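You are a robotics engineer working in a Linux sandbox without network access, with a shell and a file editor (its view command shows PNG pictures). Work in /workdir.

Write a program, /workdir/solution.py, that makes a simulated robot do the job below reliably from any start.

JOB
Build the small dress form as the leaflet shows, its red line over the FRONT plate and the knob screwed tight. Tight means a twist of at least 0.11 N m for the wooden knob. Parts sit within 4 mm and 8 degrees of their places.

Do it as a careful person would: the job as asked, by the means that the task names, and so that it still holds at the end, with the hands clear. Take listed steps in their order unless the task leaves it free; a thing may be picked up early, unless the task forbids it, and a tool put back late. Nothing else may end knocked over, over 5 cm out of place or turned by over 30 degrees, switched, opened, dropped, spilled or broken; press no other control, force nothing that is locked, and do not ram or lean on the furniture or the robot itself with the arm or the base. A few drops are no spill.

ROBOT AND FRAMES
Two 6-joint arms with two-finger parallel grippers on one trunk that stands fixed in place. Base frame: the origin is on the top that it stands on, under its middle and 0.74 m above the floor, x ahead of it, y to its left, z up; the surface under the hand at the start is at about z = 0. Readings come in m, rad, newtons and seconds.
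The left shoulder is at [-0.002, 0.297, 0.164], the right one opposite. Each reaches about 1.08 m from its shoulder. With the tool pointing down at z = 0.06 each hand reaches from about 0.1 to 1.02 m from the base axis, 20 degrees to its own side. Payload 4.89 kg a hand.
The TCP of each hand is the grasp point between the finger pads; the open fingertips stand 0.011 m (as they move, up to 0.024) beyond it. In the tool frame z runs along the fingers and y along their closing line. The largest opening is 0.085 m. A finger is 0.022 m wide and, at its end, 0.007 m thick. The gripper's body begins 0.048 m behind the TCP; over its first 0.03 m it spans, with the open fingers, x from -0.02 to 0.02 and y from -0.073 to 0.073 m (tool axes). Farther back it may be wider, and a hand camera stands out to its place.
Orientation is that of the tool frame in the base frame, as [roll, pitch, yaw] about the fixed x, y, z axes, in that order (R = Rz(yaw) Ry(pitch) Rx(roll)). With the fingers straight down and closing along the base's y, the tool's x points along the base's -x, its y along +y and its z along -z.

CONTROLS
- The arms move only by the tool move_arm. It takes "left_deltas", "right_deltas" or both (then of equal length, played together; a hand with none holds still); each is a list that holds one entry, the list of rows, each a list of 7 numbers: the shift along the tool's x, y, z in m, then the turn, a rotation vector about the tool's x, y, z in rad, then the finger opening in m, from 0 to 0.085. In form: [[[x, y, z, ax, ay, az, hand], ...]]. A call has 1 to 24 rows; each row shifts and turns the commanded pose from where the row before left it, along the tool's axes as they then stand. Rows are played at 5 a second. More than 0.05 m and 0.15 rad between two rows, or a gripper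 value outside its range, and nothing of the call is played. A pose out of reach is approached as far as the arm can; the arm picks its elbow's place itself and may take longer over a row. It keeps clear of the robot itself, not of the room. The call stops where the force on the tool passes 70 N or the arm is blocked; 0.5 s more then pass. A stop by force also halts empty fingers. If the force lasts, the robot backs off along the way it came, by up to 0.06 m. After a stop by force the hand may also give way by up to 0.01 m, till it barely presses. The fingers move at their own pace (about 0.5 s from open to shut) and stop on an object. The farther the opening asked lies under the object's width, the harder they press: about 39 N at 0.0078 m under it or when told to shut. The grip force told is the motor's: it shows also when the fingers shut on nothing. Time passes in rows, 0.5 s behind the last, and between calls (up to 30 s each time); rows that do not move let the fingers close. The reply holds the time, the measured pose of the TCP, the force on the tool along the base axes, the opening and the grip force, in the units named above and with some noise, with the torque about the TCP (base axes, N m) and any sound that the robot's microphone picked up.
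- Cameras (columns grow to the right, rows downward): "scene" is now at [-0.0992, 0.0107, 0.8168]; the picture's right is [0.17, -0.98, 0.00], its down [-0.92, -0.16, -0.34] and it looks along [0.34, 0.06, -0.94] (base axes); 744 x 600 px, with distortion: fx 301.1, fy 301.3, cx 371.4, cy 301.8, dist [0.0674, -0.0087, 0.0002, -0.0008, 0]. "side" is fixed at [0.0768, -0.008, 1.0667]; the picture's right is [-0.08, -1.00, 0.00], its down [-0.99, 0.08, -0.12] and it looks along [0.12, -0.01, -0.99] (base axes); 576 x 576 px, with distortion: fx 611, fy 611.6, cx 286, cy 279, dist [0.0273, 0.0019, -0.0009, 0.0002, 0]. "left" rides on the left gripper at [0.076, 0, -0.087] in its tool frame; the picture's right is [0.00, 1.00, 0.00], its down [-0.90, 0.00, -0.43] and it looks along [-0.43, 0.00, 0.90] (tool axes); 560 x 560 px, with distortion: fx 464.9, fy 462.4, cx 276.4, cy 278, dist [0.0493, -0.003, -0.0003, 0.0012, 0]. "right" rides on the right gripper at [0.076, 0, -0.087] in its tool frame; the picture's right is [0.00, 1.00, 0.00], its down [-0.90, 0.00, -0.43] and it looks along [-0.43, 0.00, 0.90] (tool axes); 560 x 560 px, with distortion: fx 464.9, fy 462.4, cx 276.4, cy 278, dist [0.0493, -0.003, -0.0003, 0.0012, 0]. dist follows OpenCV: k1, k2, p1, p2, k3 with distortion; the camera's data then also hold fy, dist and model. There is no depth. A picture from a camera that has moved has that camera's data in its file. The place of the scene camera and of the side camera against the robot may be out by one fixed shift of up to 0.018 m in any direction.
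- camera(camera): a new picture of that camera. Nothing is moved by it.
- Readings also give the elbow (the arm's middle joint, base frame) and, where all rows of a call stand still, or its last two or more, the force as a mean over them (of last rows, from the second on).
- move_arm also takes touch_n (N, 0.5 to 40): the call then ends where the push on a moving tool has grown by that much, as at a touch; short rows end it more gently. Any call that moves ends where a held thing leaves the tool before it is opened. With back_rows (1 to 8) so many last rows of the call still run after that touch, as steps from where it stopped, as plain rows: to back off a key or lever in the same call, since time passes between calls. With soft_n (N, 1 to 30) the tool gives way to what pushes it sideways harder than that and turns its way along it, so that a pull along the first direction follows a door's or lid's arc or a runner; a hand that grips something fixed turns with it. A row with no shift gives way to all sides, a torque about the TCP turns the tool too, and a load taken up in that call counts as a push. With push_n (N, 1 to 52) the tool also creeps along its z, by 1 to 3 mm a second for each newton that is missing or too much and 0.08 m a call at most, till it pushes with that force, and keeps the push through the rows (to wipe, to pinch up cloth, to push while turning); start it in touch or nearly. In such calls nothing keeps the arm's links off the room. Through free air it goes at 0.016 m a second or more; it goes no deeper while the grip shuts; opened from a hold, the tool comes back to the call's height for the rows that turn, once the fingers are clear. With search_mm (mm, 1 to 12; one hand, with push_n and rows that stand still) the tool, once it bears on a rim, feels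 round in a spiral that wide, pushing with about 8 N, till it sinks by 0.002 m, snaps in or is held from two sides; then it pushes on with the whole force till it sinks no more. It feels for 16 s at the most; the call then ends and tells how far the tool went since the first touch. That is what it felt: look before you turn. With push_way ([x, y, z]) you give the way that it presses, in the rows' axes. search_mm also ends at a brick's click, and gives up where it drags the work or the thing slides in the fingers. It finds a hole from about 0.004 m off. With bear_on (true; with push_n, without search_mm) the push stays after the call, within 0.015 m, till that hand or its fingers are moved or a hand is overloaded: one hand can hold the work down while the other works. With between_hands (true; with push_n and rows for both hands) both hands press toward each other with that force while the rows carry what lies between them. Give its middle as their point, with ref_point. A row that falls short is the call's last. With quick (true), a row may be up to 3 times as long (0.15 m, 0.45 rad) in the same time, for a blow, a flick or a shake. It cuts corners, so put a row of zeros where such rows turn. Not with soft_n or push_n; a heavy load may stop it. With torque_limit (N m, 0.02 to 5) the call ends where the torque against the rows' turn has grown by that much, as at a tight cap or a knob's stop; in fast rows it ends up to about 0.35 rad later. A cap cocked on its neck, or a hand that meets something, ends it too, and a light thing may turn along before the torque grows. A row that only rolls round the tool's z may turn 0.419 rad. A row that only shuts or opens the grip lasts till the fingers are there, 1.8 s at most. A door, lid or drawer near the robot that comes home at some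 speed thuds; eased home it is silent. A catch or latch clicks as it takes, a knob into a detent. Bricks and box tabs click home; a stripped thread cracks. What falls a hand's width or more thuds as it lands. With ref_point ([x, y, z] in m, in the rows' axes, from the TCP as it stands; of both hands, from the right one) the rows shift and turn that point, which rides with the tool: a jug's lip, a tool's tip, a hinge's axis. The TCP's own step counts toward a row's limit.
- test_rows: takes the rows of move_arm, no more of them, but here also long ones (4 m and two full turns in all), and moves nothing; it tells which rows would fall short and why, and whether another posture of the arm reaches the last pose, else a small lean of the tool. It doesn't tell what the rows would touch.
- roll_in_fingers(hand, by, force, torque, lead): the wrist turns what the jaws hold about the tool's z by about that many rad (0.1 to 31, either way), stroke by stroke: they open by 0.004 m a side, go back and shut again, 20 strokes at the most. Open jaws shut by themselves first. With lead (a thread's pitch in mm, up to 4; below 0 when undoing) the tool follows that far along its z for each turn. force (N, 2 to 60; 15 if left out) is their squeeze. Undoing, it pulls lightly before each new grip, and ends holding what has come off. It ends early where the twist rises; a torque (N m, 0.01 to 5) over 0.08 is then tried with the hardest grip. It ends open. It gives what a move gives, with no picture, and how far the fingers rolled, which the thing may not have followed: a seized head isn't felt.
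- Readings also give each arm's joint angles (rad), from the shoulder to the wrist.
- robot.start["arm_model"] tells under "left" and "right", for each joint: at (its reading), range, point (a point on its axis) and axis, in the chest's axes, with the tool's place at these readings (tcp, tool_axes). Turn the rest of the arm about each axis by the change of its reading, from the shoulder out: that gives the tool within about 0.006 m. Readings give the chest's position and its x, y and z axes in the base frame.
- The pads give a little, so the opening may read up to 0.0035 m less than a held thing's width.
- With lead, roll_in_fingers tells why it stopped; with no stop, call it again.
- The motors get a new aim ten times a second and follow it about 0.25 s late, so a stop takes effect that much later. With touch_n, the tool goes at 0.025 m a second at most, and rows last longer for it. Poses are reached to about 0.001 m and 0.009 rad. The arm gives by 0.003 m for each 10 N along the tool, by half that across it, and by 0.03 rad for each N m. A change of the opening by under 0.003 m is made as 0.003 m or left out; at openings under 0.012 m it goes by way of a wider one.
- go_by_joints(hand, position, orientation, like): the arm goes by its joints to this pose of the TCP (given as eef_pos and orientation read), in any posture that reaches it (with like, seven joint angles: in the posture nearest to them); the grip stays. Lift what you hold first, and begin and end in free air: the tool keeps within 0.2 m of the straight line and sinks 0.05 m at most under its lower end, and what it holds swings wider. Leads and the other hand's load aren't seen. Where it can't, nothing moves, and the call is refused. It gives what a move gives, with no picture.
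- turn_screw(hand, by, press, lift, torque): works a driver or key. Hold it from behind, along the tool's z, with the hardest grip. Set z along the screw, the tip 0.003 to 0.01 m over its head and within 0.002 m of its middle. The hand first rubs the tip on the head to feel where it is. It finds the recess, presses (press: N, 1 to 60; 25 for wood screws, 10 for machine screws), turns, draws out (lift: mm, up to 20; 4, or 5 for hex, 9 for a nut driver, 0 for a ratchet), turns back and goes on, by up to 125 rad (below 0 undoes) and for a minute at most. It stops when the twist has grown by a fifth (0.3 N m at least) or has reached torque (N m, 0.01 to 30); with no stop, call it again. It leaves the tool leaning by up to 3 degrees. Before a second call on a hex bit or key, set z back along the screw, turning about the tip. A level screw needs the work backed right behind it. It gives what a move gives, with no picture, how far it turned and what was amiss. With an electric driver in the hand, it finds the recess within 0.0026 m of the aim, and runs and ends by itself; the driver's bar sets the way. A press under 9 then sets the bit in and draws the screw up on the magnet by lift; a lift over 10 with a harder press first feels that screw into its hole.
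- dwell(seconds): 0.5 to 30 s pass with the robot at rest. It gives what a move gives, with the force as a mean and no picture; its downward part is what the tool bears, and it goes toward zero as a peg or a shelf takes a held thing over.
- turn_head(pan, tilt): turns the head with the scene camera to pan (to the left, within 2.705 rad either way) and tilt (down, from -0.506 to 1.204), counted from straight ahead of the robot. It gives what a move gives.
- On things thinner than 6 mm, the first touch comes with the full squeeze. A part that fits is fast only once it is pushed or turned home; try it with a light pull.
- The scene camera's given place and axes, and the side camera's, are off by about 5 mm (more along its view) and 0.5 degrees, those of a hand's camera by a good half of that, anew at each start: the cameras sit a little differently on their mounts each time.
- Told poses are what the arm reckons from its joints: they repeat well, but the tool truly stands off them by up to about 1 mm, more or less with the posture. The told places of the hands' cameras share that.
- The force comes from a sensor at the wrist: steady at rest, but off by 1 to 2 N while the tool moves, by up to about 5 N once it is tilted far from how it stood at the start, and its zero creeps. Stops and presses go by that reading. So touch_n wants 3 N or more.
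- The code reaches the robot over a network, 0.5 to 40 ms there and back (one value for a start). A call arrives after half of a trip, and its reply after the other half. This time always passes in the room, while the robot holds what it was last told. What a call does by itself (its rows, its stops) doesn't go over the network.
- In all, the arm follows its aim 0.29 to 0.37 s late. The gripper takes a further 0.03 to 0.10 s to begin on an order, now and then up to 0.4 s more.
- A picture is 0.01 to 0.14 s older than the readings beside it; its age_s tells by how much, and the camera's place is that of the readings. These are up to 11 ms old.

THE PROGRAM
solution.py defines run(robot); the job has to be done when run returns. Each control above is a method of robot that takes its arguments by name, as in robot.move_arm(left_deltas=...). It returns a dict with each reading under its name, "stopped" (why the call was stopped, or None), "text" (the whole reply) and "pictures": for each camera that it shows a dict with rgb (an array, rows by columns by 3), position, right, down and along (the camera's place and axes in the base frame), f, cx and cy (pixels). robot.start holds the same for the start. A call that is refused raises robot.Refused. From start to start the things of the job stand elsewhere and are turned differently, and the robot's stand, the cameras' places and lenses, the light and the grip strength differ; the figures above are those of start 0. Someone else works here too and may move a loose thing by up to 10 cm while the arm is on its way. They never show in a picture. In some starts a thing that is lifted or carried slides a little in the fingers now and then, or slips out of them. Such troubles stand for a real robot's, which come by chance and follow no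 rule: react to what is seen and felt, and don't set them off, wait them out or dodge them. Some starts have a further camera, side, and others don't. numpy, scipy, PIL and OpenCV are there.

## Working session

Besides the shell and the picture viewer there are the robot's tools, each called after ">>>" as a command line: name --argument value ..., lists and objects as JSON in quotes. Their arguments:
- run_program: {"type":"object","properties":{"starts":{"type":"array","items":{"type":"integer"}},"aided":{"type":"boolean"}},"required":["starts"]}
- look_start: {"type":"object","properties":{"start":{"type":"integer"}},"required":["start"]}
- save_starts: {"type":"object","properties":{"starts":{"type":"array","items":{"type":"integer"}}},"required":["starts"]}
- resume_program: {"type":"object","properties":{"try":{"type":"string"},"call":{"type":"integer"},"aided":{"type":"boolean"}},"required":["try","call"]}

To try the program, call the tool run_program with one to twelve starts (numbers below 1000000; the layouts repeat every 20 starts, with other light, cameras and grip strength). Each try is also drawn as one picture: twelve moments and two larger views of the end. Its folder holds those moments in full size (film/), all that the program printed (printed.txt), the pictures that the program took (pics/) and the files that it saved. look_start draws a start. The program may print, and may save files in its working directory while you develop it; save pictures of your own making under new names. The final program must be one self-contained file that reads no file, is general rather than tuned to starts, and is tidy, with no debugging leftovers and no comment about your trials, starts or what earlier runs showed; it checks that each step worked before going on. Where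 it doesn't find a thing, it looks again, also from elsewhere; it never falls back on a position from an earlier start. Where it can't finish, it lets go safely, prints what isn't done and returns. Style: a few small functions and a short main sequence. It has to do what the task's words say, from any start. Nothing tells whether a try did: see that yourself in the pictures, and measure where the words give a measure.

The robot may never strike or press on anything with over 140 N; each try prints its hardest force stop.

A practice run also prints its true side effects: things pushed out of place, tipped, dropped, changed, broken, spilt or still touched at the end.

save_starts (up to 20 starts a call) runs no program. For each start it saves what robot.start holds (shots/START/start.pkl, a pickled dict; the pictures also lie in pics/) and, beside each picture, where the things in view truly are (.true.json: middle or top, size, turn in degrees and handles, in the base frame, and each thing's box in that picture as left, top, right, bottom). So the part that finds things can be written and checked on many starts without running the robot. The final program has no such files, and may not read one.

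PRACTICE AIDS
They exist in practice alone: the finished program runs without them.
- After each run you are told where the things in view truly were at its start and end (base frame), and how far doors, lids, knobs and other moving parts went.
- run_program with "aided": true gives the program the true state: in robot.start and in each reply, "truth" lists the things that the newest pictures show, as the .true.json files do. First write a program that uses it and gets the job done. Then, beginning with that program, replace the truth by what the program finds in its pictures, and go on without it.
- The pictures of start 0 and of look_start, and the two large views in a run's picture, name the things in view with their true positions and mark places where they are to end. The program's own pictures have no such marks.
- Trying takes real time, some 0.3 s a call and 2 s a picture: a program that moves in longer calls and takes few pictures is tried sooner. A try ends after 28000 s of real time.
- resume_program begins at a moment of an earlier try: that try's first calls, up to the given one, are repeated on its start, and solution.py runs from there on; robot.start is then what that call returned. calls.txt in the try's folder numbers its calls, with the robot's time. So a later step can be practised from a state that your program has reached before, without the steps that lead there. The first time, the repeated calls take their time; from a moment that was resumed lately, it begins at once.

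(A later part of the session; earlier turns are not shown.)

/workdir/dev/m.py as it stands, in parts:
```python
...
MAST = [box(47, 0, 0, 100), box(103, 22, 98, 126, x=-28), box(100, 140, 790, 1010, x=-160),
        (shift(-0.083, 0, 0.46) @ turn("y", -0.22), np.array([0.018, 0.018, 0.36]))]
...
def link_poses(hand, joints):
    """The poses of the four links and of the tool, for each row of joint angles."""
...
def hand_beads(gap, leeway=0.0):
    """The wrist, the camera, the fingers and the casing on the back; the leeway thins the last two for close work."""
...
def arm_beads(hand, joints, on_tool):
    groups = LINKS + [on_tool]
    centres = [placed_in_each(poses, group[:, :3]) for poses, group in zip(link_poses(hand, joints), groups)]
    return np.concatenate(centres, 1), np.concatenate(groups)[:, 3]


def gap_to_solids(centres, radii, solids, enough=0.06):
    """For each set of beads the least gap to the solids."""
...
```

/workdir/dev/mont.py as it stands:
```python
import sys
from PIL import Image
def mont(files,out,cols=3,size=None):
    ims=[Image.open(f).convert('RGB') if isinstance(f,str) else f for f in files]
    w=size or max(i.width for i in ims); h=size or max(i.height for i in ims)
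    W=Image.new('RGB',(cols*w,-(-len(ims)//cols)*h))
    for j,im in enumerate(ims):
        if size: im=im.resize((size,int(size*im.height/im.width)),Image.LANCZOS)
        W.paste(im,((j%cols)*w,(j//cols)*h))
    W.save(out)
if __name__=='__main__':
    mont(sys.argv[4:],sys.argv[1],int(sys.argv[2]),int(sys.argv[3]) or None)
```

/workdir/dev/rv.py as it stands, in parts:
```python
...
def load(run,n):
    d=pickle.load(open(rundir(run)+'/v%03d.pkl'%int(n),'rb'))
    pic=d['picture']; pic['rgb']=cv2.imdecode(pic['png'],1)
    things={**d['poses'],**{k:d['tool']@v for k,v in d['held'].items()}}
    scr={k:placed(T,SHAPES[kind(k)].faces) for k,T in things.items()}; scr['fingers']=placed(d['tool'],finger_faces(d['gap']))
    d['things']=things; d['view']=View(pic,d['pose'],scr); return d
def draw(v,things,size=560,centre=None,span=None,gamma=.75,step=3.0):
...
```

```bash
cd /workdir/runs; grep -v -E '^(snap|travel)' 014_start8/log.txt | cut -c1-170 | head -150
```

```text
seek leaflet [  393.2   -28.6     0.     -0.     -0.  -1806. ] [0.365 0.273 0.291 0.721 0.232 0.547]
seek stand board [  112.    239.      0.     -0.     -0.  -1649.3] [0.314 0.78  0.511 0.38  0.302 0.33 ]
seek body board [  147.4  -239.4     0.     -0.     -0.  -1696.2] [0.288 0.444 0.743 0.339 0.28  0.313]
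seek foot [  144.6   -23.1     0.      0.      0.  -1389.5] [0.784]
calibrate left 4 [ 0.5  4.2 -3.7 -5.3  2.   2.4] [  146.3   -28.3     0.      0.      0.  -1398.5]
calibrate right 4 [ 1.  -0.3 -7.7 -0.6  3.   1.8] [  147.2   -26.5     0.      0.      0.  -1372.1]
look over foot [0.864 0.76  0.75  0.753] [  0.2   0.3   0.    0.    0.  -23. ]
look over stand board [0.913] [3.6 0.8 0.  0.  0.  9.8]
relocate pole [ 0.1 -0.2  0.  -0.2 -0.   4.2] 0.847
relocate dish [ 0.372  0.048  0.053 -0.068  0.031  0.203] 0.865
relocate column [-0.088  0.072  0.089 -0.031 -0.019  0.258] 0.866
relocate neck plate [ 0.12  -0.061  0.032  0.01  -0.017  0.796] 0.850
relocate knob [ 0.396  0.122  0.022 -0.026 -0.033  0.264] 0.854
look over body board [0.853] [ 3.6  3.2  0.   0.   0.  14. ]
relocate hip [-0.2  1.1  0.  -0.1 -0.  -6.1] 0.763
relocate waist [ -0.3   0.3  -0.    0.   -0.  -13.2] 0.834
relocate bust [ 0.112 -0.295 -0.011 -0.135  0.104 -1.395] 0.801
relocate first arm [ 0.669 -0.469 -0.    -0.002  0.026  1.674] 0.704
relocate second arm [ 0.154 -0.275  0.03   0.015 -0.317  1.927] 0.749
===== pole 145.600
relocate pole [-0.022  0.817  0.348  0.475 -0.187 -1.907] 0.825
plan pole 4 14
take pole right [   0.     9.1  126.7 1872.5 1872.5 -590.4] 0.010
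relocate pole [ 0.317  0.278  0.    -0.043  2.499 -0.207] 0.949
gap 0.010 42.3 [ 0.8 -0.1  0.8]
lifted 0.010 0.300
in hand pole [-0.7  0.8  0.5  7.   5.3  2.2] 0.954
base foot [-0.9 -0.3 -0.  -0.2  0.3  5.9] 0.911
in hand pole [ 0.1 -0.5 -0.7 -8.2 -1.6 -0.7] 0.957
base foot [ 0.293  0.059 -0.18   0.018  1.48  -1.268] 0.946
try (0, 0) 0.000 False 7.984 [0.8 0.4 0.2]
stopped: stopped in row 8 (right hand): the force on the tool changed by as much as was asked; the commanded pose now lies on the row's line, as far along as the tool got
seat True -0.353 [ 1.2 -0.3  1.5]
relocate pole [-0.1 -0.  -0.  -0.9 -5.6 15.9] 0.885
seated pole [-0.1 -0.  -0.  -0.9 -5.6 15.9] 0
===== dish 200.200
relocate dish [ 0.345 -0.246 -0.094 -0.006 -0.192  1.951] 0.856
plan dish 4 19
take dish right [  -3.6    5.3   21.3 1198.7 2242.6 -401.1] 0.058
relocate dish [ 0.043  0.145 -0.    -0.697 -0.044  1.276] 0.840
gap 0.058 42.1 [ 0.4 -1.   0.9]
lifted 0.058 0.800
in hand dish [ 0.094 -1.282  0.288 -1.286  0.096  0.347] 0.793
base pole [-0.4  0.4 -0.1 -1.4 -3.9  6.8] 0.716
in hand dish [-0.128 -0.299 -0.246 -2.005 -0.871  0.075] 0.814
base pole [-0.4  0.4 -0.4 -0.9 -4.9  9.6] 0.795
try (0, 0) 0.000 False 203.805 [0.6 1.3 0. ]
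stopped: stopped in row 8 (right hand): the force on the tool changed by as much as was asked; the commanded pose now lies on the row's line, as far along as the tool got
seat True 0.382 [1.3 0.6 1.6]
relocate dish [-0.35  -0.287  0.026 -0.594 -3.582 -2.415] 0.950
seated dish [-0.35  -0.287  0.026 -0.594 -3.582 -2.415] 0
===== column 261.900
relocate column [ 1.963  0.048  0.112 -0.963 -0.578 -3.072] 0.860
plan column 4 14
take column left [   9.     1.8   39.9 2907.6  286.4 -972.9] 0.028
relocate column [ 0.072  0.426  0.025 -0.084  0.175 -1.186] 0.825
gap 0.028 42.8 [-1.9 -2.5 -0.2]
lifted 0.028 0.700
in hand column [ -0.2  -0.8   0.3 -10.3   5.6  -4.2] 0.786
base pole [  2.2   0.6  -0.1  -5.  -21.1   9. ] 0.852
in hand column [ 0.023  0.379  0.147 -0.568  0.658 -0.99 ] 0.793
base pole [  2.5   0.4  -0.2  -4.7 -23.4  21.6] 0.898
try (0, 0) 0.000 False 198.391 [ 1.6 -1.3  1.3]
stopped: stopped in row 9 (left hand): the force on the tool changed by as much as was asked; the commanded pose now lies on the row's line, as far along as the tool got
seat True 1.181 [0.7 2.7 3.5]
relocate column [ -1.6  -1.9   0.2 -13.2  -1.7   4. ] 0.838
seated column [ -1.6  -1.9   0.2 -13.2  -1.7   4. ] 0
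===== hip 339.500
relocate hip [  1.7  -0.2   0.2  -0.8  -1.7 -11.9] 0.830
plan hip 1 0
plan hip 10 24
take hip left [    3.      1.4    27.7    -0.  -2879.8    -0. ] 0.054
relocate hip [ 0.02  -0.294 -0.094 -0.092  0.226  2.374] 0.762
gap 0.054 42.3 [-3.2 -0.4  1.1]
lifted 0.054 1.900
in hand hip [-0.9 -0.6 -0.1 -2.8 -4.8  0.1] 0.775
stopped: stopped in row 12 (left hand): the force on the tool changed by as much as was asked; the commanded pose now lies on the row's line, as far along as the tool got
set down True [-0.4 -0.2  0.8 -1.8  2.7 -4.8]
relocate hip [ 0.091 -0.264  0.266  0.632 -0.111 -1.846] 0.792
plan hip 1 6
take hip left [    6.8     1.4    28.1 -2987.8     0.    970.8] 0.054
relocate hip [-0.2  0.5  0.1 -0.  -0.  10.8] 0.691
gap 0.054 42.9 [0.4 0.2 1.4]
lifted 0.054 1.600
in hand hip [ 0.502  0.652  0.19  -3.796 -2.144  3.429] 0.803
base pole [ 0.  -2.  -0.1 -1.5 -0.  17.2] 0.846
in hand hip [-0.438  0.177  0.03  -0.369  1.488  3.01 ] 0.850
base pole [-0.1 -2.1 -0.1 -2.1  0.7 29.7] 0.905
try (0, 0) 0.000 False 156.649 [-2.1 -1.9 -0.3]
stopped: stopped in row 8 (left hand): the force on the tool changed by as much as was asked; the commanded pose now lies on the row's line, as far along as the tool got
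seat True 0.510 [-2.4 -1.7  1.1]
relocate hip [ 2.  -1.3  0.3  6.5 -8.7 15. ] 0.798
seated hip [ 2.  -1.3  0.3  6.5 -8.7 15. ] 0.406
===== waist 446.600
relocate waist [  1.6  -0.9   0.2   0.7   0.1 -39.8] 0.782
plan waist 1 0
plan waist 10 10
take waist left [  -2.8    0.    31.3    0.  2932.2    0. ] 0.043
relocate waist [ 0.007  0.388  0.059  0.124 -0.512 -1.343] 0.747
stopped: stopped in row 12 (left hand): the force on the tool changed by as much as was asked; the commanded pose now lies on the row's line, as far along as the tool got
MISHAP the fingers met something
seek leaflet [  396.1   -33.8     0.     -0.     -0.  -1806.5] [0.356 0.266 0.316 0.847]
seek stand board [  111.8   233.5     0.     -0.     -0.  -1651.5] [0.412 0.901]
seek body board [  148.5  -245.8     0.     -0.     -0.  -1686. ] [0.301 0.503 0.888]
seek foot [  145.    -27.4     0.      0.      0.  -1324.8] [0.891]
look over foot [0.791 0.512 0.65  0.508] [  0.2   0.2   0.    0.    0.  -42.2]
relocate waist [ 0.7  0.6 -0.  -0.   0.   9.1] 0.645
plan waist 1 0
plan waist 10 10
take waist left [  -2.8    0.    31.3    0.  2932.2    0. ] 0.043
relocate waist [ 0.103 -0.433  0.02   0.146 -0.37  -2.11 ] 0.762
gap 0.042 37.8 [-0.7  0.3  0.5]
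lifted 0.042 1.700
in hand waist [ 0.3  0.7  0.3  5.1 -1.3  3.2] 0.763
stopped: stopped in row 10 (left hand): the force on the tool changed by as much as was asked; the commanded pose now lies on the row's line, as far along as the tool got
set down True [-0.13   0.081  0.916 -0.846  0.887  3.267]
seek leaflet [  397.9   -33.5     0.     -0.     -0.  -1805.3] [0.389 0.326 0.272 0.858]
seek stand board [  112.9   234.3     0.     -0.     -0.  -1649.9] [0.411 0.808]
seek body board [  150.4  -247.4     0.     -0.     -0.  -1680.6] [0.338 0.455 0.901]
seek foot [  146.7   -27.3     0.      0.      0.  -1369.2] [0.889]
relocate waist [-0.229 -0.294  0.336 -0.019 -0.256  3.99 ] 0.778
plan waist 1 4
take waist left [ -14.     0.    32.     0.  2600.5    0. ] 0.043
relocate waist [-0.1  0.3  0.   0.4 -0.4  4.6] 0.826
gap 0.042 39.5 [ 0.5 -1.3  1.4]
lifted 0.042 1.400
in hand waist [  1.1   0.7   2.5  10.  -43.1  -5.4] 0.880
base pole [-0.   1.6 -0.2  5.5 -6.  -7.9] 0.883
in hand waist [ 0.2 -0.1  0.1  5.2 -1.5 -3.5] 0.877
base pole [ 0.3  1.6 -0.4  5.6 -6.7 -5.3] 0.915
try (0, 0) 0.000 False 105.555 [ 0.5  0.1 -0.1]
stopped: stopped in row 8 (left hand): the force on the tool changed by as much as was asked; the commanded pose now lies on the row's line, as far along as the tool got
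seat True 0.746 [ 0.7 -0.4  1.4]
relocate waist [-0.6  1.1  0.5 -1.9 -5.1  4.5] 0.666
seated waist [-0.6  1.1  0.5 -1.9 -5.1  4.5] -0.500
===== bust 625.500
relocate bust [ 3.7    0.368 -0.01  -0.908  0.057  3.642] 0.735
plan bust 1 63
take bust left [    0.     -0.     90.4 -3141.6     0.      0. ] 0.026
relocate bust [-0.2  0.6 -0.  -0.  -0.1 -5.5] 0.770
gap 0.025 43.0 [-0.6  0.1  0.6]
lifted 0.025 1.100
in hand bust [ 0.3  0.4  0.6 -8.9 -1.6  1.5] 0.803
base pole [-0.  0.  0.  0.  0. -0.] 0.000
MISHAP the pole is not where it was
seek leaflet [  397.8   -33.6     0.     -0.     -0.  -1804.9] [0.308 0.298 0.257 0.688 0.304 0.445]
seek stand board [ 150.7 -247.9    0.     0.     0.  1459. ] [0.393 0.453 0.619 0.591 0.253 0.437]
seek body board [  150.7  -247.5     0.     -0.     -0.  -1681. ] [0.329 0.398 0.728 0.542 0.32  0.459]
seek foot [  146.3   -27.2     0.      0.      0.  -1345.5] [0.676 0.462 0.389 0.344 0.296 0.335]
seek stand board [  112.9   233.5     0.     -0.     -0.  -1650.2] [0.353 0.745 0.624 0.519 0.282 0.517]
```

```bash
cd /workdir/runs; f(){ grep -v -E '^(snap|travel|seek|stopped: stopped in row .*changed by)' $1/log.txt | cut -c1-130; }; f 014_start8 | sed -n '/===== bust/,$p' | head -75; echo; grep -c snap 014_start*/log.txt; grep -n -B4 -A1 'base pole.* 0.000' 014_start8/log.txt | head -12
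```

```text
===== bust 625.500
relocate bust [ 3.7    0.368 -0.01  -0.908  0.057  3.642] 0.735
plan bust 1 63
take bust left [    0.     -0.     90.4 -3141.6     0.      0. ] 0.026
relocate bust [-0.2  0.6 -0.  -0.  -0.1 -5.5] 0.770
gap 0.025 43.0 [-0.6  0.1  0.6]
lifted 0.025 1.100
in hand bust [ 0.3  0.4  0.6 -8.9 -1.6  1.5] 0.803
base pole [-0.  0.  0.  0.  0. -0.] 0.000
MISHAP the pole is not where it was
in hand bust [ -0.8  -0.3  -2.1  -7.5 -15.3   9.4] 0.807
base pole [-0.  0.  0.  0.  0. -0.] 0.000
MISHAP the pole is not where it was
in hand bust [-0.082 -0.489 -0.188 -3.862  2.268 -0.128] 0.753
set down True [-0.7  0.2  0.5  1.9  4.4  3.1]
relocate bust [-0.4  0.5  0.2  0.8 -2.2 -4.1] 0.776
plan bust 1 66
take bust right [   0.     0.    90.4 2221.4 2221.4   -0. ] 0.025
relocate bust [-1.   0.8 -0.1 -0.5 -0.  10.8] 0.844
gap 0.028 42.2 [-0.4  0.5  0.5]
lifted 0.028 0.800
in hand bust [-0.9 -0.2 -5.2 14.8 -0.1  3.2] 0.843
base pole [ -0.1   0.6  -0.  -16.6 -14.7  -0.5] 0.721
in hand bust [ 0.093 -0.475 -0.175 -0.088 -1.048  1.128] 0.837
base pole [  0.2   0.7  -0.  -16.4 -15.8   1.8] 0.777
try (0, 0) 0.000 False 78.326 [-0.8  0.5 -0.5]
seat True 0.793 [-0.7  0.7  1. ]
relocate bust [-2.3  3.3  0.3 -1.  -5.6  5.6] 0.793
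seated bust [-2.3  3.3  0.3 -1.  -5.6  5.6] 0.000
===== neck plate 856.400
relocate neck plate [-0.283  0.588 -0.179  0.048  0.055 -0.104] 0.884
plan neck plate 4 91
take neck plate right [    0.     -0.     26.  -2428.5  1993.      0. ] 0.030
relocate neck plate [ 0.025 -0.263 -0.011 -0.002 -0.006  2.685] 0.788
gap 0.029 42.4 [-0.5  0.7  1. ]
MISHAP it slipped out of the fingers
hunt neck plate [0.058 0.239 0.   ] 29 0.882 [  57.6  239.6    8.2  -44.4   30.4 2960.6]
inspect neck plate [ 57.7 239.5   7.8 -17.    3.  -99.2] 0.849
plan neck plate 4 53
take neck plate right [    0.     -0.     26.  -1993.   2428.5     0. ] 0.030
relocate neck plate [-0.217 -0.012  0.014  0.117 -0.052 -0.171] 0.769
gap 0.030 43.0 [0.  1.3 0.8]
lifted 0.030 1.000
in hand neck plate [ 0.5 -1.  -1.6  7.3 -1.3  0.6] 0.788
base pole [ -0.4   0.4   0.  -12.  -11.9  -2.9] 0.703
in hand neck plate [ 0.168  0.29  -0.263  0.8   -0.357 -0.216] 0.785
base pole [ -0.4   0.4   0.  -12.4 -11.9  -2.9] 0.736
MISHAP it slipped out of the fingers
hunt neck plate [ 0.148 -0.024  0.   ] 11 0.428 [  43.2   51.1   22.7 1623.3  -30.8  -30.4]
hunt neck plate [ 0.08 -0.09  0.  ] 0 0 None
hunt neck plate [ 0.26 -0.09  0.  ] 18 0.553 [  270.6  -171.6    11.9 -1056.6 -1247.7  1317.7]
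inspect neck plate [  273.4  -170.7     5.   1236.4 -1285.  -1265.1] 0.555
hunt neck plate [0.08 0.09 0.  ] 22 0.710 [  54.5  175.     3.4  158.   -43.8 1971.4]
inspect neck plate [   55.5   173.9    11.1 -1678.  -2422.8   108. ] 0.521
hunt neck plate [0.26 0.09 0.  ] 37 0.675 [  315.2    37.2    10.1 -1161.5  1432.9 -1349.5]
inspect neck plate [  319.7    36.3     5.9  -986.3  1253.  -1441.9] 0.657
plan neck plate 4 0
MISHAP no grip suits
inspect neck plate [  313.6    37.2    14.1  -759.6  1178.4 -1433.2] 0.545
inspect neck plate [ 315.9   38.    10.8 1212.1  986.4 1055.2] 0.546
hunt neck plate [0.321 0.037 0.   ] 17 0.676 [ 293.9  -59.7    7.   137.  1176.  -190.5]
inspect neck plate [ 298.8  -66.2    1.5  150.4 1081.3   69.2] 0.719
plan neck plate 4 0
MISHAP no grip suits
inspect neck plate [303.9 -68.5   1.6 118.5 699.1  -4.7] 0.811
plan neck plate 4 0
MISHAP no grip suits
inspect neck plate [ 303.1  -70.8    3.3 1013.1   44.6 2751.9] 0.743
plan neck plate 4 0
MISHAP no grip suits
inspect neck plate [ 309.4  -71.7   11.5 2969.7  -16.5 -842. ] 0.759
plan neck plate 4 0
MISHAP no grip suits
inspect neck plate [  310.    -69.3    12.3   -78.  -2656.6    22.7] 0.738
plan neck plate 4 0

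014_start13/log.txt:306
014_start19/log.txt:180
014_start8/log.txt:180
276-lifted 0.025 1.100
277-travel left [ 1.083 -0.127  1.531  1.408  1.571  2.857] [0.029 0.048] 2
278-snap 66 651.600
279-in hand bust [ 0.3  0.4  0.6 -8.9 -1.6  1.5] 0.803
280:base pole [-0.  0.  0.  0.  0. -0.] 0.000
281-MISHAP the pole is not where it was
--
298-seek stand board [  112.9   233.5     0.     -0.     -0.  -1650.2] [0.353 0.745 0.624 0.519 0.282 0.517]
299-travel left [ 1.091 -0.127  1.532  1.411  1.58   2.863] [0.048 0.048] 2
300-snap 73 716.400
301-in hand bust [ -0.8  -0.3  -2.1  -7.5 -15.3   9.4] 0.807
302:base pole [-0.  0.  0.  0.  0. -0.] 0.000
```

```bash
cd /workdir/runs; f(){ grep -v -E '^(snap|travel|seek|stopped: stopped in row .*changed by|lifted|gap|plan|relocate|look over|calibrate)' $1/log.txt | cut -c1-110; }; f 014_start13 | head -100 | tail -92
```

```text
seated pole [  0.5   0.5  -0.  -12.8 -21.9   9.6] 0
===== dish 197.800
take dish right [   -1.3    -6.3    21.3 -1642.   2000.8   549.4] 0.058
in hand dish [-0.2 -0.6 -0.4  2.3  7.7 -3.1] 0.839
base pole [ -0.3   0.2  -0.2 -13.6 -20.    2.1] 0.888
in hand dish [ 0.121 -0.012  0.254  1.645  0.26  -0.005] 0.843
base pole [  0.    0.5  -0.4 -12.4 -20.9   2.1] 0.947
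try (0, 0) 0.000 False 203.381 [ 1.6 -0.6  2.1]
seat True 0.753 [ 0.6 -4.1  2.6]
seated dish [ 0.824 -0.136  0.083  2.943  0.117 -2.169] 0
===== column 266.700
take column left [    9.     -1.8    39.9 -2907.6   286.4   972.9] 0.028
in hand column [-4.8  0.7 -1.5  9.3 47.   0.4] 0.795
base pole [ -0.5  -0.   -0.3   5.6 -20.6  -1.1] 0.828
in hand column [-0.05   0.016 -0.155  0.787  1.272  0.314] 0.812
base pole [ -0.1   0.   -0.7   6.  -20.8  -0.2] 0.906
try (0, 0) 0.000 False 198.576 [-1.1 -0.8 -0.5]
seat True 1.051 [-0.5 -1.1  0.2]
seated column [ 0.2  0.5  0.2 -1.6  4.9  1. ] 0
===== hip 349.300
take hip right [  -6.8    1.4   28.1    0.  2513.3    0. ] 0.054
MISHAP the arm did not get where it was sent
hunt neck plate [ 0.368 -0.273  0.   ] 18 0.570 [  321.4  -356.7    15.4  -940.8 -1449.1  1542.3]
inspect neck plate [  321.4  -356.7    15.4  -940.8 -1449.1  1542.3] 0.000
hunt neck plate [ 0.44 -0.27  0.  ] 32 0.593 [  384.2  -345.2    18.6 -1028.9 -1427.3  -903. ]
inspect neck plate [  384.2  -345.2    18.6 -1028.9 -1427.3  -903. ] 0.000
hunt neck plate [ 0.26 -0.27  0.  ] 15 0.498 [  215.1  -317.     15.5   396.2 -1646.4   393.3]
inspect neck plate [  215.1  -317.     15.5   396.2 -1646.4   393.3] 0.000
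hunt neck plate [ 0.44 -0.45  0.  ] 40 0.420 [  441.8  -362.8    13.4 -1540.    979.3  1516.2]
hunt neck plate [ 0.44 -0.09  0.  ] 14 0.721 [ 384.2 -168.8    8.9 1611.2   46.1   47.6]
inspect neck plate [ 384.2 -168.8    8.9 1611.2   46.1   47.6] 0.000
hunt neck plate [ 0.26 -0.45  0.  ] 4 0.531 [  320.2  -361.5    15.5  -838.4 -1320.   1612.6]
inspect neck plate [  320.2  -361.5    15.5  -838.4 -1320.   1612.6] 0.000
hunt neck plate [ 0.26 -0.09  0.  ] 10 0.748 [  373.6  -115.1    22.8 -2722.2     2.2  1525. ]
inspect neck plate [  373.6  -115.1    22.8 -2722.2     2.2  1525. ] 0.000
hunt neck plate [ 0.6  -0.27  0.  ] 40 0.537 [  700.5  -158.4    21.3  1396.7 -1446.3 -1052.3]
inspect neck plate [  700.5  -158.4    21.3  1396.7 -1446.3 -1052.3] 0.000
hunt neck plate [ 0.08 -0.27  0.  ] 40 0.595 [  102.   -364.     18.7 -1849.8   725.1  -471.3]
inspect neck plate [  102.   -364.     18.7 -1849.8   725.1  -471.3] 0.000
hunt neck plate [ 0.6  -0.45  0.  ] 40 0.495 [  700.7  -379.     20.  -1368.  -1385.6  1085.9]
inspect neck plate [  700.7  -379.     20.  -1368.  -1385.6  1085.9] 0.000
hunt neck plate [ 0.08 -0.45  0.  ] 40 0.492 [  137.5  -385.     18.    397.2 -1600.8   369.2]
inspect neck plate [  125.   -375.1    16.    479.2 -1189.7   537.8] 0.406
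hunt neck plate [ 0.08 -0.09  0.  ] 2 0.513 [  46.7  -36.2   21.8 1069.1 1654.6 -754.9]
inspect neck plate [  46.3  -35.1   11.6 1181.  1797.3 -545.8] 0.363
hunt neck plate [0.44 0.09 0.  ] 23 0.000 [  328.2    79.8    21.1 -2696.4   -73.3 -1556.8]
hunt neck plate [0.26 0.09 0.  ] 8 0.467 [  188.3    34.9    15.6 -2206.7  -816.9 -1445.7]
inspect neck plate [  180.5    27.     -4.4 -2374.1  -971.4 -1106.5] 0.760
MISHAP there is no room to look
hunt hip [ 0.569 -0.041  0.   ] 11 0.860 [ 535.    21.2    3.   -44.5   52.2 -938.7]
inspect hip [ 534.8   20.9    2.2  -48.7   60.9 -949.9] 0.597
hunt hip [ 0.6  -0.09  0.  ] 31 0.573 [  544.2    19.4    45.2 -2797.4  1347.3   417.1]
inspect hip [ 534.9   21.1    2.1  -47.6   58.1 -944.3] 0.589
hunt hip [0.6  0.09 0.  ] 18 0.566 [ 535.7   20.8    2.9  -55.5   46.1 -947. ]
inspect hip [ 534.8   20.9    2.1  -47.1   58.5 -950.4] 0.601
take hip left [   0.     5.    53.8 2081.7 2081.7 -274.1] 0.076
in hand hip [ 0.5  1.5 -0.1  5.8 -5.3  4.8] 0.612
set down True [-0.198  0.314 -0.083 -1.084  1.286  3.118]
take hip left [   12.9     1.4    28.3 -3027.3     0.    839.6] 0.054
in hand hip [  1.1  -1.   -1.2   5.9 -96.9  -2.8] 0.830
base pole [-0.5  1.3 -0.1 19.8 -5.7  5.1] 0.855
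in hand hip [ 0.   0.5  0.9  5.6 30.2  1.8] 0.762
base pole [-1.   1.5 -0.3 20.4 -5.1  5.4] 0.901
try (0, 0) 0.000 False 155.910 [0.1 0.  0.6]
seat True 134.943 [-0.3 -1.1  0.7]
SOUND heard thud
seated hip [ -0.6   0.4   0.5   3.4  -1.7 -14.4] 0.800
===== waist 1117.700
take waist left [  -7.9    0.    31.7    0.  2513.3    0. ] 0.043
in hand waist [ 0.079  0.296  0.433 -3.98  -2.178 -0.056] 0.816
base pole [-0.   0.3 -0.2  2.4 -5.3 -3.6] 0.865
in hand waist [ 0.126  0.14   0.185 -0.64  -1.362 -0.861] 0.843
base pole [ 0.2  0.7 -0.2  3.7 -5.4 -4.7] 0.912
try (0, 0) 0.000 False 106.930 [-1.2 -1.1 -0.3]
seat True 1.001 [-0.9 -0.9  0.3]
seated waist [-0.6  1.1  0.8  0.1 -2.6 14.5] -0.375
===== bust 1173.600
take bust left [  -0.     0.    90.4    0.  3141.6    0. ] 0.026
in hand bust [ 0.3 -0.4  0.1  1.2  4.8  0.4] 0.791
base pole [0. 0. 0. 0. 0. 0.] 0.000
MISHAP the pole is not where it was
MISHAP it slipped out of the fingers
hunt bust [0.26  0.278 0.   ] 40 0.794 [  249.2   247.3    17.9   379.2  -891.4 -1758.7]
inspect bust [  249.    247.6    17.4   378.8  -888.2 -1749.9] 0.654
take bust right [   0.    10.2   92.7 1926.9 1926.9 -516.3] 0.025
in hand bust [-0.645  0.654 -0.187 -2.439 -1.649 -3.51 ] 0.887
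set down True [ 0.   0.1  0.3 -7.4 -0.3  5.8]
take bust left [    0.     -0.     90.4 -3141.6     0.      0. ] 0.026
in hand bust [  0.8  -1.5  -4.4  -7.3 -40.2   9.3] 0.771
base pole [0. 0. 0. 0. 0. 0.] 0.000
MISHAP the pole is not where it was
in hand bust [-0.9 -0.   0.  -1.8 11.   2. ] 0.755
```

```bash
cd /workdir/runs; f(){ grep -v -E '^(snap|travel|seek|stopped: stopped in row .*changed by|lifted|gap|plan|relocate|look over|calibrate|in hand|try|seat )' $1/log.txt | cut -c1-110; }; f 014_start19 | head -62
```

```text
===== pole 125.200
take pole left [    9.1    -0.    126.7 -2996.2     0.    944.7] 0.010
base foot [-0.785  0.505  0.028  0.085  0.218  0.694] 0.826
base foot [  0.3  -0.3  -0.    1.    0.5 -16. ] 0.928
seated pole [  0.7  -0.3  -0.   -3.  -21.9   8.3] 0
===== dish 181.900
take dish left [  -6.3    4.2   20.7  689.3 2272.4 -285.5] 0.058
base pole [ -0.7  -0.4  -0.3  -4.1 -18.8  -2.4] 0.819
base pole [ -0.5  -0.4  -0.5  -3.9 -18.5  -1. ] 0.815
seated dish [ 0.071 -0.17  -0.026 -2.219  0.306  2.269] 0
===== column 246.500
take column left [    9.     -1.8    39.9 -2907.6   286.4   972.9] 0.028
base pole [ -0.4   0.7   0.   -9.5 -16.4   5. ] 0.839
base pole [ -0.3   0.6  -0.3 -10.  -17.7   5.7] 0.880
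seated column [-0.   0.4  0.2  1.5 -7.1 -5.1] 0
===== hip 317.600
take hip left [   13.3     1.4    28.2 -3083.9     0.    599.4] 0.054
set down True [-0.4  0.   0.3 -4.7  1.6 -3.9]
take hip left [    6.8     1.4    28.1 -2987.8     0.    970.8] 0.054
MISHAP it is not where it was
hunt hip [0.363 0.35  0.   ] 40 1.009 [ 393.9  409.1    0.9   -1.5    1.2 -244.2]
inspect hip [ 394.5  409.5   -0.     7.5   -3.8 -234.1] 0.819
take hip left [    6.8     1.4    28.1 -2987.8     0.    970.8] 0.054
base pole [ -0.5   0.7  -0.1  -9.3 -15.1  -3.4] 0.899
base pole [ -0.7   0.3  -0.1 -10.6 -14.5 -13.2] 0.941
seated hip [ 0.5  1.8  0.3  3.8  2.2 -4.4] 0.800
===== waist 554.200
take waist right [  -7.9    0.    31.7    0.  2513.3    0. ] 0.043
set down True [ 0.08  -0.051 -0.065  3.468 -3.305 -1.074]
take waist left [ -14.     0.    32.     0.  2600.5    0. ] 0.043
base pole [  0.   -0.5  -0.1 -19.7  -1.1  -1.4] 0.882
base pole [  0.4  -0.7  -0.3 -20.1  -1.6   3.3] 0.914
seated waist [-0.4  1.3  0.4 -0.5 -2.9 11.7] -0.167
===== bust 675.000
take bust left [    0.     -0.     90.4 -3141.6     0.      0. ] 0.026
base pole [ 0.  0. -0.  0.  0. -0.] 0.000
MISHAP the pole is not where it was
base pole [ 0.  0. -0.  0.  0. -0.] 0.000
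MISHAP the pole is not where it was
hunt neck plate [ 0.204 -0.232  0.   ] 40 0.383 [ 235.6 -299.8   21.9 -455.9 1777.6  272.8]
hunt neck plate [ 0.26 -0.27  0.  ] 39 0.618 [  345.9  -160.6    11.6  1219.  -1416.   1034.9]
inspect neck plate [  345.9  -160.6    11.6  1219.  -1416.   1034.9] 0.000
hunt neck plate [ 0.08 -0.27  0.  ] 39 0.697 [   44.9  -306.1    19.  -1107.1  1392.8  1007.4]
inspect neck plate [   44.9  -306.1    19.  -1107.1  1392.8  1007.4] 0.000
hunt neck plate [ 0.26 -0.09  0.  ] 33 0.722 [ 362.2 -129.5   21.3 1872.  -845.  -633.9]
inspect neck plate [ 362.2 -129.5   21.3 1872.  -845.  -633.9] 0.000
hunt neck plate [ 0.08 -0.09  0.  ] 2 0.415 [   67.9   -44.8    22.1   846.7 -1859.1 -1613.2]
hunt neck plate [ 0.26 -0.45  0.  ] 40 0.591 [  265.7  -499.8    21.3  1610.7 -1145.6  1344. ]
inspect neck plate [  265.7  -499.8    21.3  1610.7 -1145.6  1344. ] 0.000
hunt neck plate [ 0.44 -0.27  0.  ] 40 0.667 [ 443.4 -175.6   12.4 1868.6 -116.4  -77.1]
inspect neck plate [ 443.4 -175.6   12.4 1868.6 -116.4  -77.1] 0.000
hunt neck plate [ 0.08 -0.45  0.  ] 40 0.442 [   55.9  -341.3    24.1   -91.9  2032.  -2303.8]
hunt neck plate [ 0.44 -0.09  0.  ] 24 0.672 [  348.6  -113.8    13.7 -1534.1 -1460.4   904.6]
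MISHAP it slipped out of the fingers
hunt bust [ 0.305 -0.128  0.   ] 24 0.873 [  298.8   -72.4    35.8   524.3 -2295.7 -1662.3]
inspect bust [  299.    -72.6    34.5   516.9 -2284.7 -1664.4] 0.853
MISHAP no grip suits
inspect bust [  299.    -72.5    34.7   527.  -2287.6 -1670.6] 0.853
MISHAP no grip suits
inspect bust [  299.    -72.4    35.1   522.1 -2292.6 -1660. ] 0.809
MISHAP no grip suits
inspect bust [  298.9   -72.5    34.9   524.8 -2287.1 -1670.5] 0.861
```

```bash
cd /workdir/runs; grep -n -A22 '===== hip' 014_start13/log.txt | cut -c1-200; echo ...; grep -n -B5 'slipped' 014_start*/log.txt | cut -c5-170 | grep -v '^$' | head -70
```

```text
142:===== hip 349.300
143-travel left [ 1.269  0.559  1.643  2.483  1.919 -2.272] [0.028 0.037] 2
144-snap 36 352.600
145-relocate hip [-0.7 -0.1  0.1 -0.6 -0.2  5. ] 0.720
146-plan hip 1 0
147-plan hip 10 39
148-take hip right [  -6.8    1.4   28.1    0.  2513.3    0. ] 0.054
149-travel left [ 1.4  -0.4   0.9   0.5   1.57  0.  ] [0.037 0.048] 4
150-travel right [ 0.803 -0.163  2.559  2.167  2.161  1.967] [0.048 0.012] 5
151-snap 37 372.700
152-relocate hip [ 0.497 -0.034 -0.372 -0.003 -0.451 -3.129] 0.858
153-gap 0.054 35.6 [-2.6  1.3 -0.8]
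154-lifted 0.054 1.000
155-travel right [ 0.05  -0.492  2.643  1.576  1.299 -2.75 ] [0.028 0.015] 9
156-MISHAP the arm did not get where it was sent
157-travel right [ 0.161 -0.6    1.894  1.49   1.603 -2.984] [0.02  0.048] 2
158-snap 38 392.900
159-travel right [ 1.119 -0.207  1.708  1.706  1.967 -2.064] [0.048 0.036] 2
160-snap 39 395.900
161-travel right [ 1.255  0.3    1.196  1.781  1.915 -2.286] [0.036 0.037] 2
162-snap 40 398.400
163-seek leaflet [  415.5    46.1     0.      0.      0.  -1336.5] [0.417 0.32  0.435 0.733 0.351 0.295]
164-seek stand board [ 317.1 -298.     0.     0.     0.  2041.3] [0.333 0.41  0.303 0.62  0.568 0.664]
...
start13/log.txt-501-travel left [ 0.905  0.085  1.417  1.532  1.537 -0.84 ] [0.034 0.039] 2
start13/log.txt-502-snap 156 1239.000
start13/log.txt-503-travel left [ 0.427 -0.445  1.84   1.406  1.527 -1.318] [0.038 0.048] 2
start13/log.txt-504-snap 157 1241.800
start13/log.txt-505-travel left [ 0.081 -0.671  1.85   1.128  1.763 -1.31 ] [0.048 0.042] 2
start13/log.txt:506:MISHAP it slipped out of the fingers
start19/log.txt-430-snap 124 1001.100
start19/log.txt-431-hunt neck plate [ 0.44 -0.09  0.  ] 24 0.672 [  348.6  -113.8    13.7 -1534.1 -1460.4   904.6]
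start19/log.txt-432-travel left [0.99  0.215 2.022 2.471 1.743 0.621] [0.021 0.02 ] 3
start19/log.txt-433-snap 125 1008.100
start19/log.txt-434-travel left [1.076 0.364 1.758 2.165 1.857 1.419] [0.02  0.017] 3
start19/log.txt:435:MISHAP it slipped out of the fingers
start8/log.txt-359-take neck plate right [    0.     -0.     26.  -2428.5  1993.      0. ] 0.030
start8/log.txt-360-travel right [1.369 0.523 1.602 2.125 1.571 1.24 ] [0.023 0.033] 2
start8/log.txt-361-snap 88 872.600
start8/log.txt-362-relocate neck plate [ 0.025 -0.263 -0.011 -0.002 -0.006  2.685] 0.788
start8/log.txt-363-gap 0.029 42.4 [-0.5  0.7  1. ]
start8/log.txt:364:MISHAP it slipped out of the fingers
start8/log.txt-387-base pole [ -0.4   0.4   0.  -12.  -11.9  -2.9] 0.703
start8/log.txt-388-travel right [ 1.018 -0.237  1.835  1.572  1.568 -0.557] [0.04  0.035] 2
start8/log.txt-389-snap 96 935.400
start8/log.txt-390-in hand neck plate [ 0.168  0.29  -0.263  0.8   -0.357 -0.216] 0.785
start8/log.txt-391-base pole [ -0.4   0.4   0.  -12.4 -11.9  -2.9] 0.736
start8/log.txt:392:MISHAP it slipped out of the fingers
```

```bash
cd /workdir/runs; for d in 014_start* 012_start*; do f=$d/log.txt; [ -f $f ] || f=$d/printed.txt; python3 - $f <<'E'
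import sys,re
out=[];t=0;n=0
for l in open(sys.argv[1]):
    if l.startswith('snap'): t=float(l.split()[2])
    if l.startswith('in hand'):
        n+=1; m=re.match(r'in hand (.*?) \[(.*)\] ([\d.]+)',l)
        if not m: continue
        v=list(map(float,m[2].split()))
        if max(map(abs,v[:3]))>1.8 or max(map(abs,v[3:5]))>25: out.append('%s@%d %s'%(m[1][:6],t,[round(x) for x in v]))
    if 'slipped' in l or 'left the tool' in l: out.append('SLIP@%d'%t)
print(sys.argv[1].split('/')[0],n,'; '.join(out))
E
done
```

```text
014_start13 27 column@314 [-5, 1, -2, 9, 47, 0]; hip@1088 [1, -1, -1, 6, -97, -3]; hip@1092 [0, 0, 1, 6, 30, 2]; SLIP@1241; bust@1395 [1, -2, -4, -7, -40, 9]; bust@1525 [-1, 2, -2, 0, -15, 12]; bust@1685 [-3, -1, -5, -5, -18, 18]; bust@1802 [-1, -2, -3, -4, -16, 4]; bust@1986 [2, 0, -4, -3, -65, 7]
014_start19 14 hip@519 [-3, 0, 0, -5, -19, -5]; waist@644 [-1, 0, 3, 0, -60, -1]; SLIP@1008
014_start8 19 waist@595 [1, 1, 2, 10, -43, -5]; bust@716 [-1, 0, -2, -8, -15, 9]; bust@826 [-1, 0, -5, 15, 0, 3]; SLIP@872; SLIP@935
012_start1 20 dish@131 [0, -2, 0, -1, 10, -5]
012_start10 21 dish@141 [0, -2, 1, 3, 15, -7]; hip@263 [2, -1, -1, -5, -2, -8]; hip@298 [0, 0, 3, 0, 10, 0]; hip@300 [1, 0, -1, 2, -43, -3]; knob@503 [0, -2, 0, -32, 16, 0]; knob@505 [0, 0, 2, -25, 15, -1]
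012_start11 6 
012_start12 0 
012_start13 4 SLIP@204
012_start2 6 column@194 [1, -1, 1, -1, 30, 1]
012_start3 0 
012_start4 21 pole@87 [-1, 2, 2, -4, 8, 4]; dish@137 [-2, -6, 2, 41, -50, 14]; hip@265 [0, -2, 0, -2, 0, 8]; hip@301 [2, -1, 0, 2, 18, 2]; neck p@473 [0, 0, -2, 49, -31, 2]
012_start5 6 dish@145 [1, 0, 0, -4, -30, -9]; column@198 [1, 0, 0, 4, 26, 1]
012_start6 22 hip@251 [4, -2, 1, -4, -43, 10]; hip@279 [0, -2, 0, 5, 0, -3]; waist@344 [0, 0, 0, 1, -72, -1]
012_start7 20 waist@364 [0, 0, 2, 0, 29, 1]; first @751 [-1, 1, 2, 2, -10, -1]
012_start8 2 SLIP@115
```

```bash
cd /workdir/dev; awk '$2>372 && $2<394' ../runs/014_start13/calls.txt; cat > ../solution.py <<'E'
def run(robot):
    print(robot.start['text'][:900])
E
python3 - <<'E'
import sys; sys.argv=['x']
from rv import *
print(link_poses('right',np.array([ 0.05,-0.492,2.643,1.576,1.299,-2.75]))[-1][0])
ims=[]
for run,n,names in (('14.8',66,'*'),('14.8',60,'waist'),('14.8',61,'waist')):
    pass
E
grep -n -B8 'seated waist' ../runs/014_start8/log.txt | grep snap;  grep -B3 'fingers met' ../runs/014_start8/log.txt | grep -v stopped; grep -B6 'fingers met' ../runs/014_start8/log.txt | grep snap; grep -A12 'hunt bust' ../runs/014_start19/log.txt | grep snap | head -3
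```

```text
138 372.7 s move_arm
139 372.7 s camera
140 376.3 s move_arm
141 377.5 s move_arm
142 380.5 s move_arm
143 386.4 s move_arm
144 389.9 s move_arm
145 392.9 s move_arm
146 393.0 s camera
[[ 0.737 -0.41  -0.537  0.134]
 [-0.331 -0.912  0.242 -0.217]
 [-0.589 -0.001 -0.808  0.074]
 [ 0.     0.     0.     1.   ]]
261-snap 62 622.400
263-snap 63 625.500
snap 46 457.600
relocate waist [ 0.007  0.388  0.059  0.124 -0.512 -1.343] 0.747
MISHAP the fingers met something
snap 46 457.600
snap 128 1036.300
snap 129 1039.900
snap 130 1046.500
```

>>> resume_program --try "014_start13" --call 144

```text
start 13: the program ran to its end; ended at 390 s after 0 calls; force stops 0; side effects: form hips is still touched; picture: runs/015_start13/film.png
truly, at the start (base frame, m): iron foot middle [0.151, -0.006, 0.019], turned -118.0 degrees; square pole middle [0.182, 0.303, 0.131], turned -90.0 degrees; pin dish middle [0.166, 0.2, 0.021], turned -90.0 degrees; hip piece middle [0.25, -0.274, 0.033], turned -63.0 degrees; waist piece middle [0.296, -0.367, 0.022], turned -63.0 degrees; bust piece middle [0.337, -0.234, 0.046], turned -62.0 degrees; neck plate middle [0.066, 0.234, 0.013], turned -90.0 degrees; arm middle [0.378, -0.352, 0.083], turned -63.0 degrees; arm middle [0.422, -0.33, 0.083], turned -63.0 degrees; wooden knob middle [0.066, 0.168, 0.022], turned -90.0 degrees; body parts board middle [0.318, -0.297, 0.067], turned -63.0 degrees; dress form leaflet middle [0.417, 0.046, 0.133], turned -77.0 degrees
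truly, at the end (base frame, m): iron foot middle [0.151, -0.006, 0.019], turned -118.0 degrees; square pole middle [0.15, -0.004, 0.135], turned -118.0 degrees; pin dish middle [0.151, -0.005, 0.044], turned 62.0 degrees; wooden column middle [0.151, -0.006, 0.063], turned 63.0 degrees; hip piece middle [0.184, -0.247, 0.092], turned 139.0 degrees; waist piece middle [0.296, -0.367, 0.022], turned -63.0 degrees; bust piece middle [0.337, -0.234, 0.046], turned -62.0 degrees; neck plate middle [0.066, 0.234, 0.013], turned -90.0 degrees; arm middle [0.378, -0.352, 0.083], turned -63.0 degrees; arm middle [0.422, -0.33, 0.083], turned -63.0 degrees; wooden knob middle [0.066, 0.168, 0.022], turned -90.0 degrees; body parts board middle [0.318, -0.297, 0.067], turned -63.0 degrees; dress form leaflet middle [0.417, 0.046, 0.133], turned -77.0 degrees
time: 389.9
left_eef_pos: [-0.0513, 0.2748, 0.6579]
left_orientation: [-3.138, 0.002, 1.74]
left_force: [0.0, -0.6, 0.1]
left_moment: [0.09, 0.0, -0.02]
left_finger_gap: 0.0853
left_grasp_force: 0.1
left_joint angles: [1.396, -0.398, 0.0, 0.899, 0.501, 1.567, -0.007]
left_elbow: [0.0241, 0.581, 0.556]
right_eef_pos: [0.188, -0.2503, 0.0966]
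right_orientation: [2.971, 0.473, -0.827]
right_force: [1.1, -0.6, 0.7]
right_moment: [0.01, 0.06, 0.01]
right_finger_gap: 0.0536
right_grasp_force: 35.5
right_joint angles: [-0.072, -0.538, 0.0, 2.571, 1.567, 1.386, -2.471]
right_elbow: [-0.1561, -0.3969, 0.5287]
right hand out of reach, approached as far as the arm can: row 14 (row 14: the arm would meet the robot's body; short by 0.006 m and 0.035 rad)
right joints allow a turn about the tool's z of: [0.0, -0.524]
chest position: [0.0002, 0.0, 0.1642]
chest axes: [[1.0, 0.0, 0.0], [0.0, 1.0, 0.0],
```

```bash
cd /workdir/dev; python3 - <<'E'
import sys; sys.argv=['x']
from rv import *
ims=[]
for run,n,names in (('14.8',66,'*'),('14.8',62,'waist'),('14.8',63,'waist'),('14.8',46,'waist'),('14.19',129,'bust'),('14.19',130,'bust')):
    d=load(run,n); ims.append(draw(d['view'],{k:T for k,T in d['things'].items() if names in('*',k)},460))
mont(ims,'../pics/a.png',3)
E
```

```text
(no output)
```

View /workdir/pics/a.png

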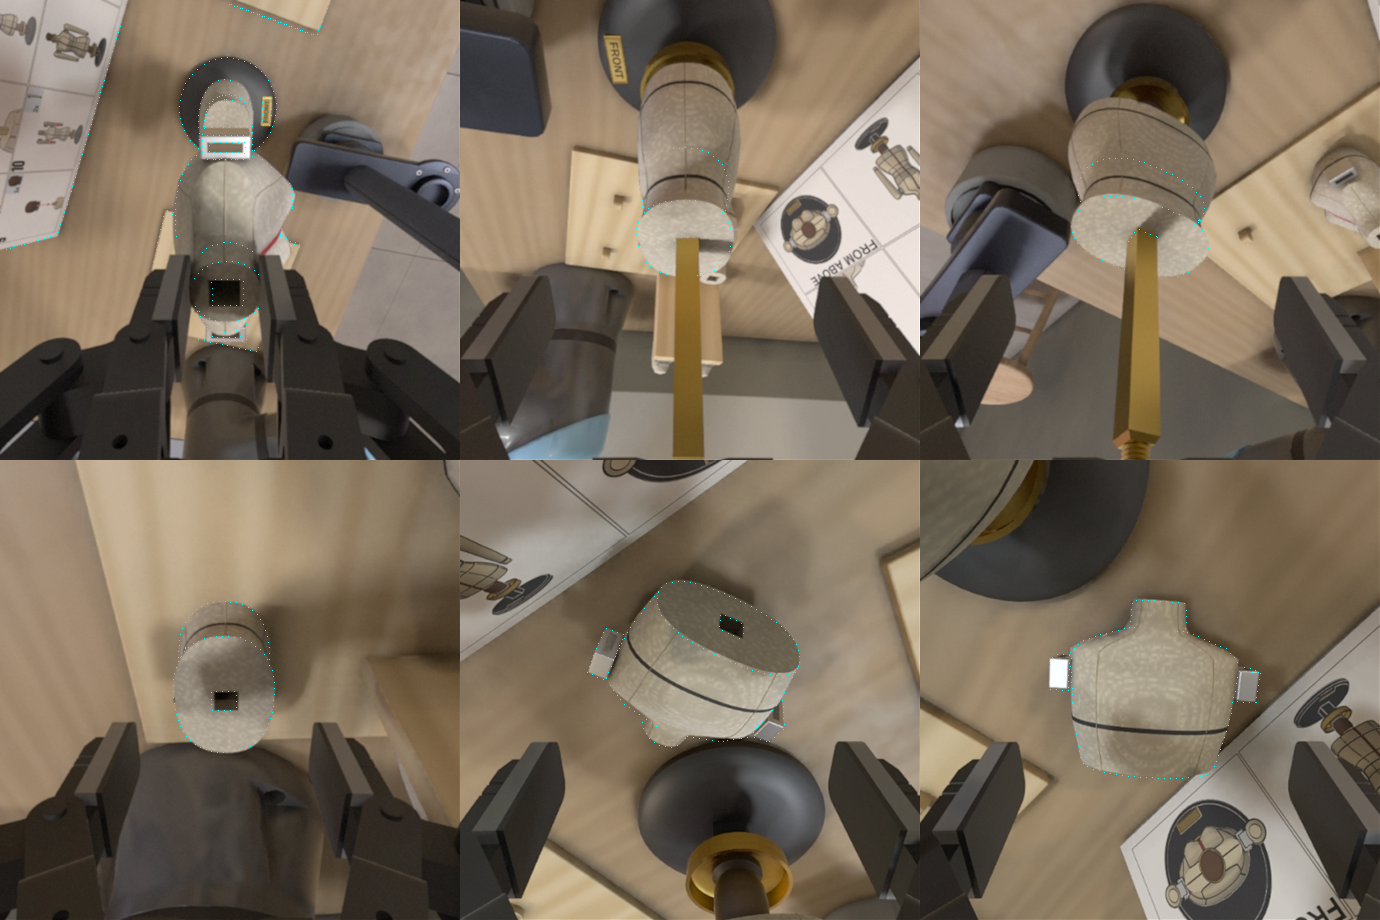

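```bash
cd /workdir/dev; export OMP_NUM_THREADS=1; cat > t17.py <<'E'
from m import *
for q in ([-0.072,-0.538,2.571,1.567,1.386,-2.471],[0.05,-0.492,2.643,1.576,1.299,-2.75]):
    c,r=arm_beads('right',np.array([q]),hand_beads(0.0536)); c=c[0]
    d=norm(c[36:,None]-c[None,:16],axis=2)-r[36:,None]-r[:16]; i,j=np.unravel_index(d.argmin(),d.shape); print(d.min(),i+36,j,c[i+36],r[i+36],c[j],r[j])
    for j in range(16): i=d[:,j].argmin(); print(j,i+36,'%.0f'%(d[i,j]*1000),end='; ')
    print(gap_to_solids(c[None,5:],r[5:],MAST,.3))
E
python3 t17.py; head -c 1500 feas.txt; grep -o "the arm would meet[^;]*" feas.txt | sort | uniq -c
```

```text
0.03188011722627096 80 8 [ 0.168 -0.273  0.127] 0.008 [ 0.071 -0.27   0.164] 0.064
0 70 115; 1 89 102; 2 89 92; 3 87 90; 4 91 90; 5 86 63; 6 87 44; 7 88 33; 8 80 32; 9 87 74; 10 38 108; 11 38 112; 12 38 119; 13 38 134; 14 38 155; 15 38 180; [0.175]
0.026770157731048183 80 8 [ 0.124 -0.251  0.099] 0.008 [ 0.053 -0.27   0.164] 0.064
0 89 102; 1 89 90; 2 86 84; 3 91 83; 4 91 91; 5 91 59; 6 91 39; 7 86 29; 8 80 27; 9 132 63; 10 38 84; 11 38 91; 12 38 102; 13 38 121; 14 38 145; 15 38 173; [0.171]
layout 0
   square pole    l (0.053, -14, 90, 0)        lf(0.038, -29, 180, 0)       r (0.067, -14, 180, 0)       rf(-1,)                     
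   pin dish       l (0.016, 65, 315, 1)        lf(0.014, -35, 345, 3)       r (0.016, 65, 60, 0)         rf(0.011, -35, 45, 0)       
   wooden column  l (0.02, 65, 315, 1)         lf(0.018, -35, 90, 2)        r (0.02, 65, 345, 1)         rf(0.018, -35, 90, 0)       
   hip piece      l (0.025, -35, 93, 0)        lf(0.001, -45, 93, 0)        r (0.006, -35, 274, 0)       rf(0.025, -35, 93, 0)       
   waist piece    l (0.013, -35, 92, 0)        lf(0.013, -35, 272, 0)       r (0.013, -35, 272, 0)       rf(-1,)                     
   bust piece     l (0.032, 0, 274, 0)         lf(-0.026, -29, 93, 0)       r (0.032, 0, 274, 0)         rf(-1,)                     
   neck plate     l (0.01, -14, 45, 0)         lf(0.01, -14, 90, 0)         r (0.011, 0, 270, 0)         rf(0.01, -14, 90, 1)        
   wooden knob    l (0.015, 0, 270, 0)         lf(0.014, -14, 345, 1)       r (0.014, -14, 270, 0)       rf(0.014, -14, 119, 1)      
   arm            l (0.014, 0, 272, 0)         lf(-1,)                      r (0.014, 0, 272, 0)         rf(-1,)                     
layout 1
   square pole    l (0.053, -14, 88, 0)        lf(0.038, -29, 178, 1)       r (0.067, -14, 178, 0)       rf(-1,)                     
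   pin dish       l (0.014, -35, 208, 0)       lf(0.016, 65, 178, 3)        r (0.016, 65, 58, 0)         rf(-0.001, -45, 103, 2)     
   woode
```

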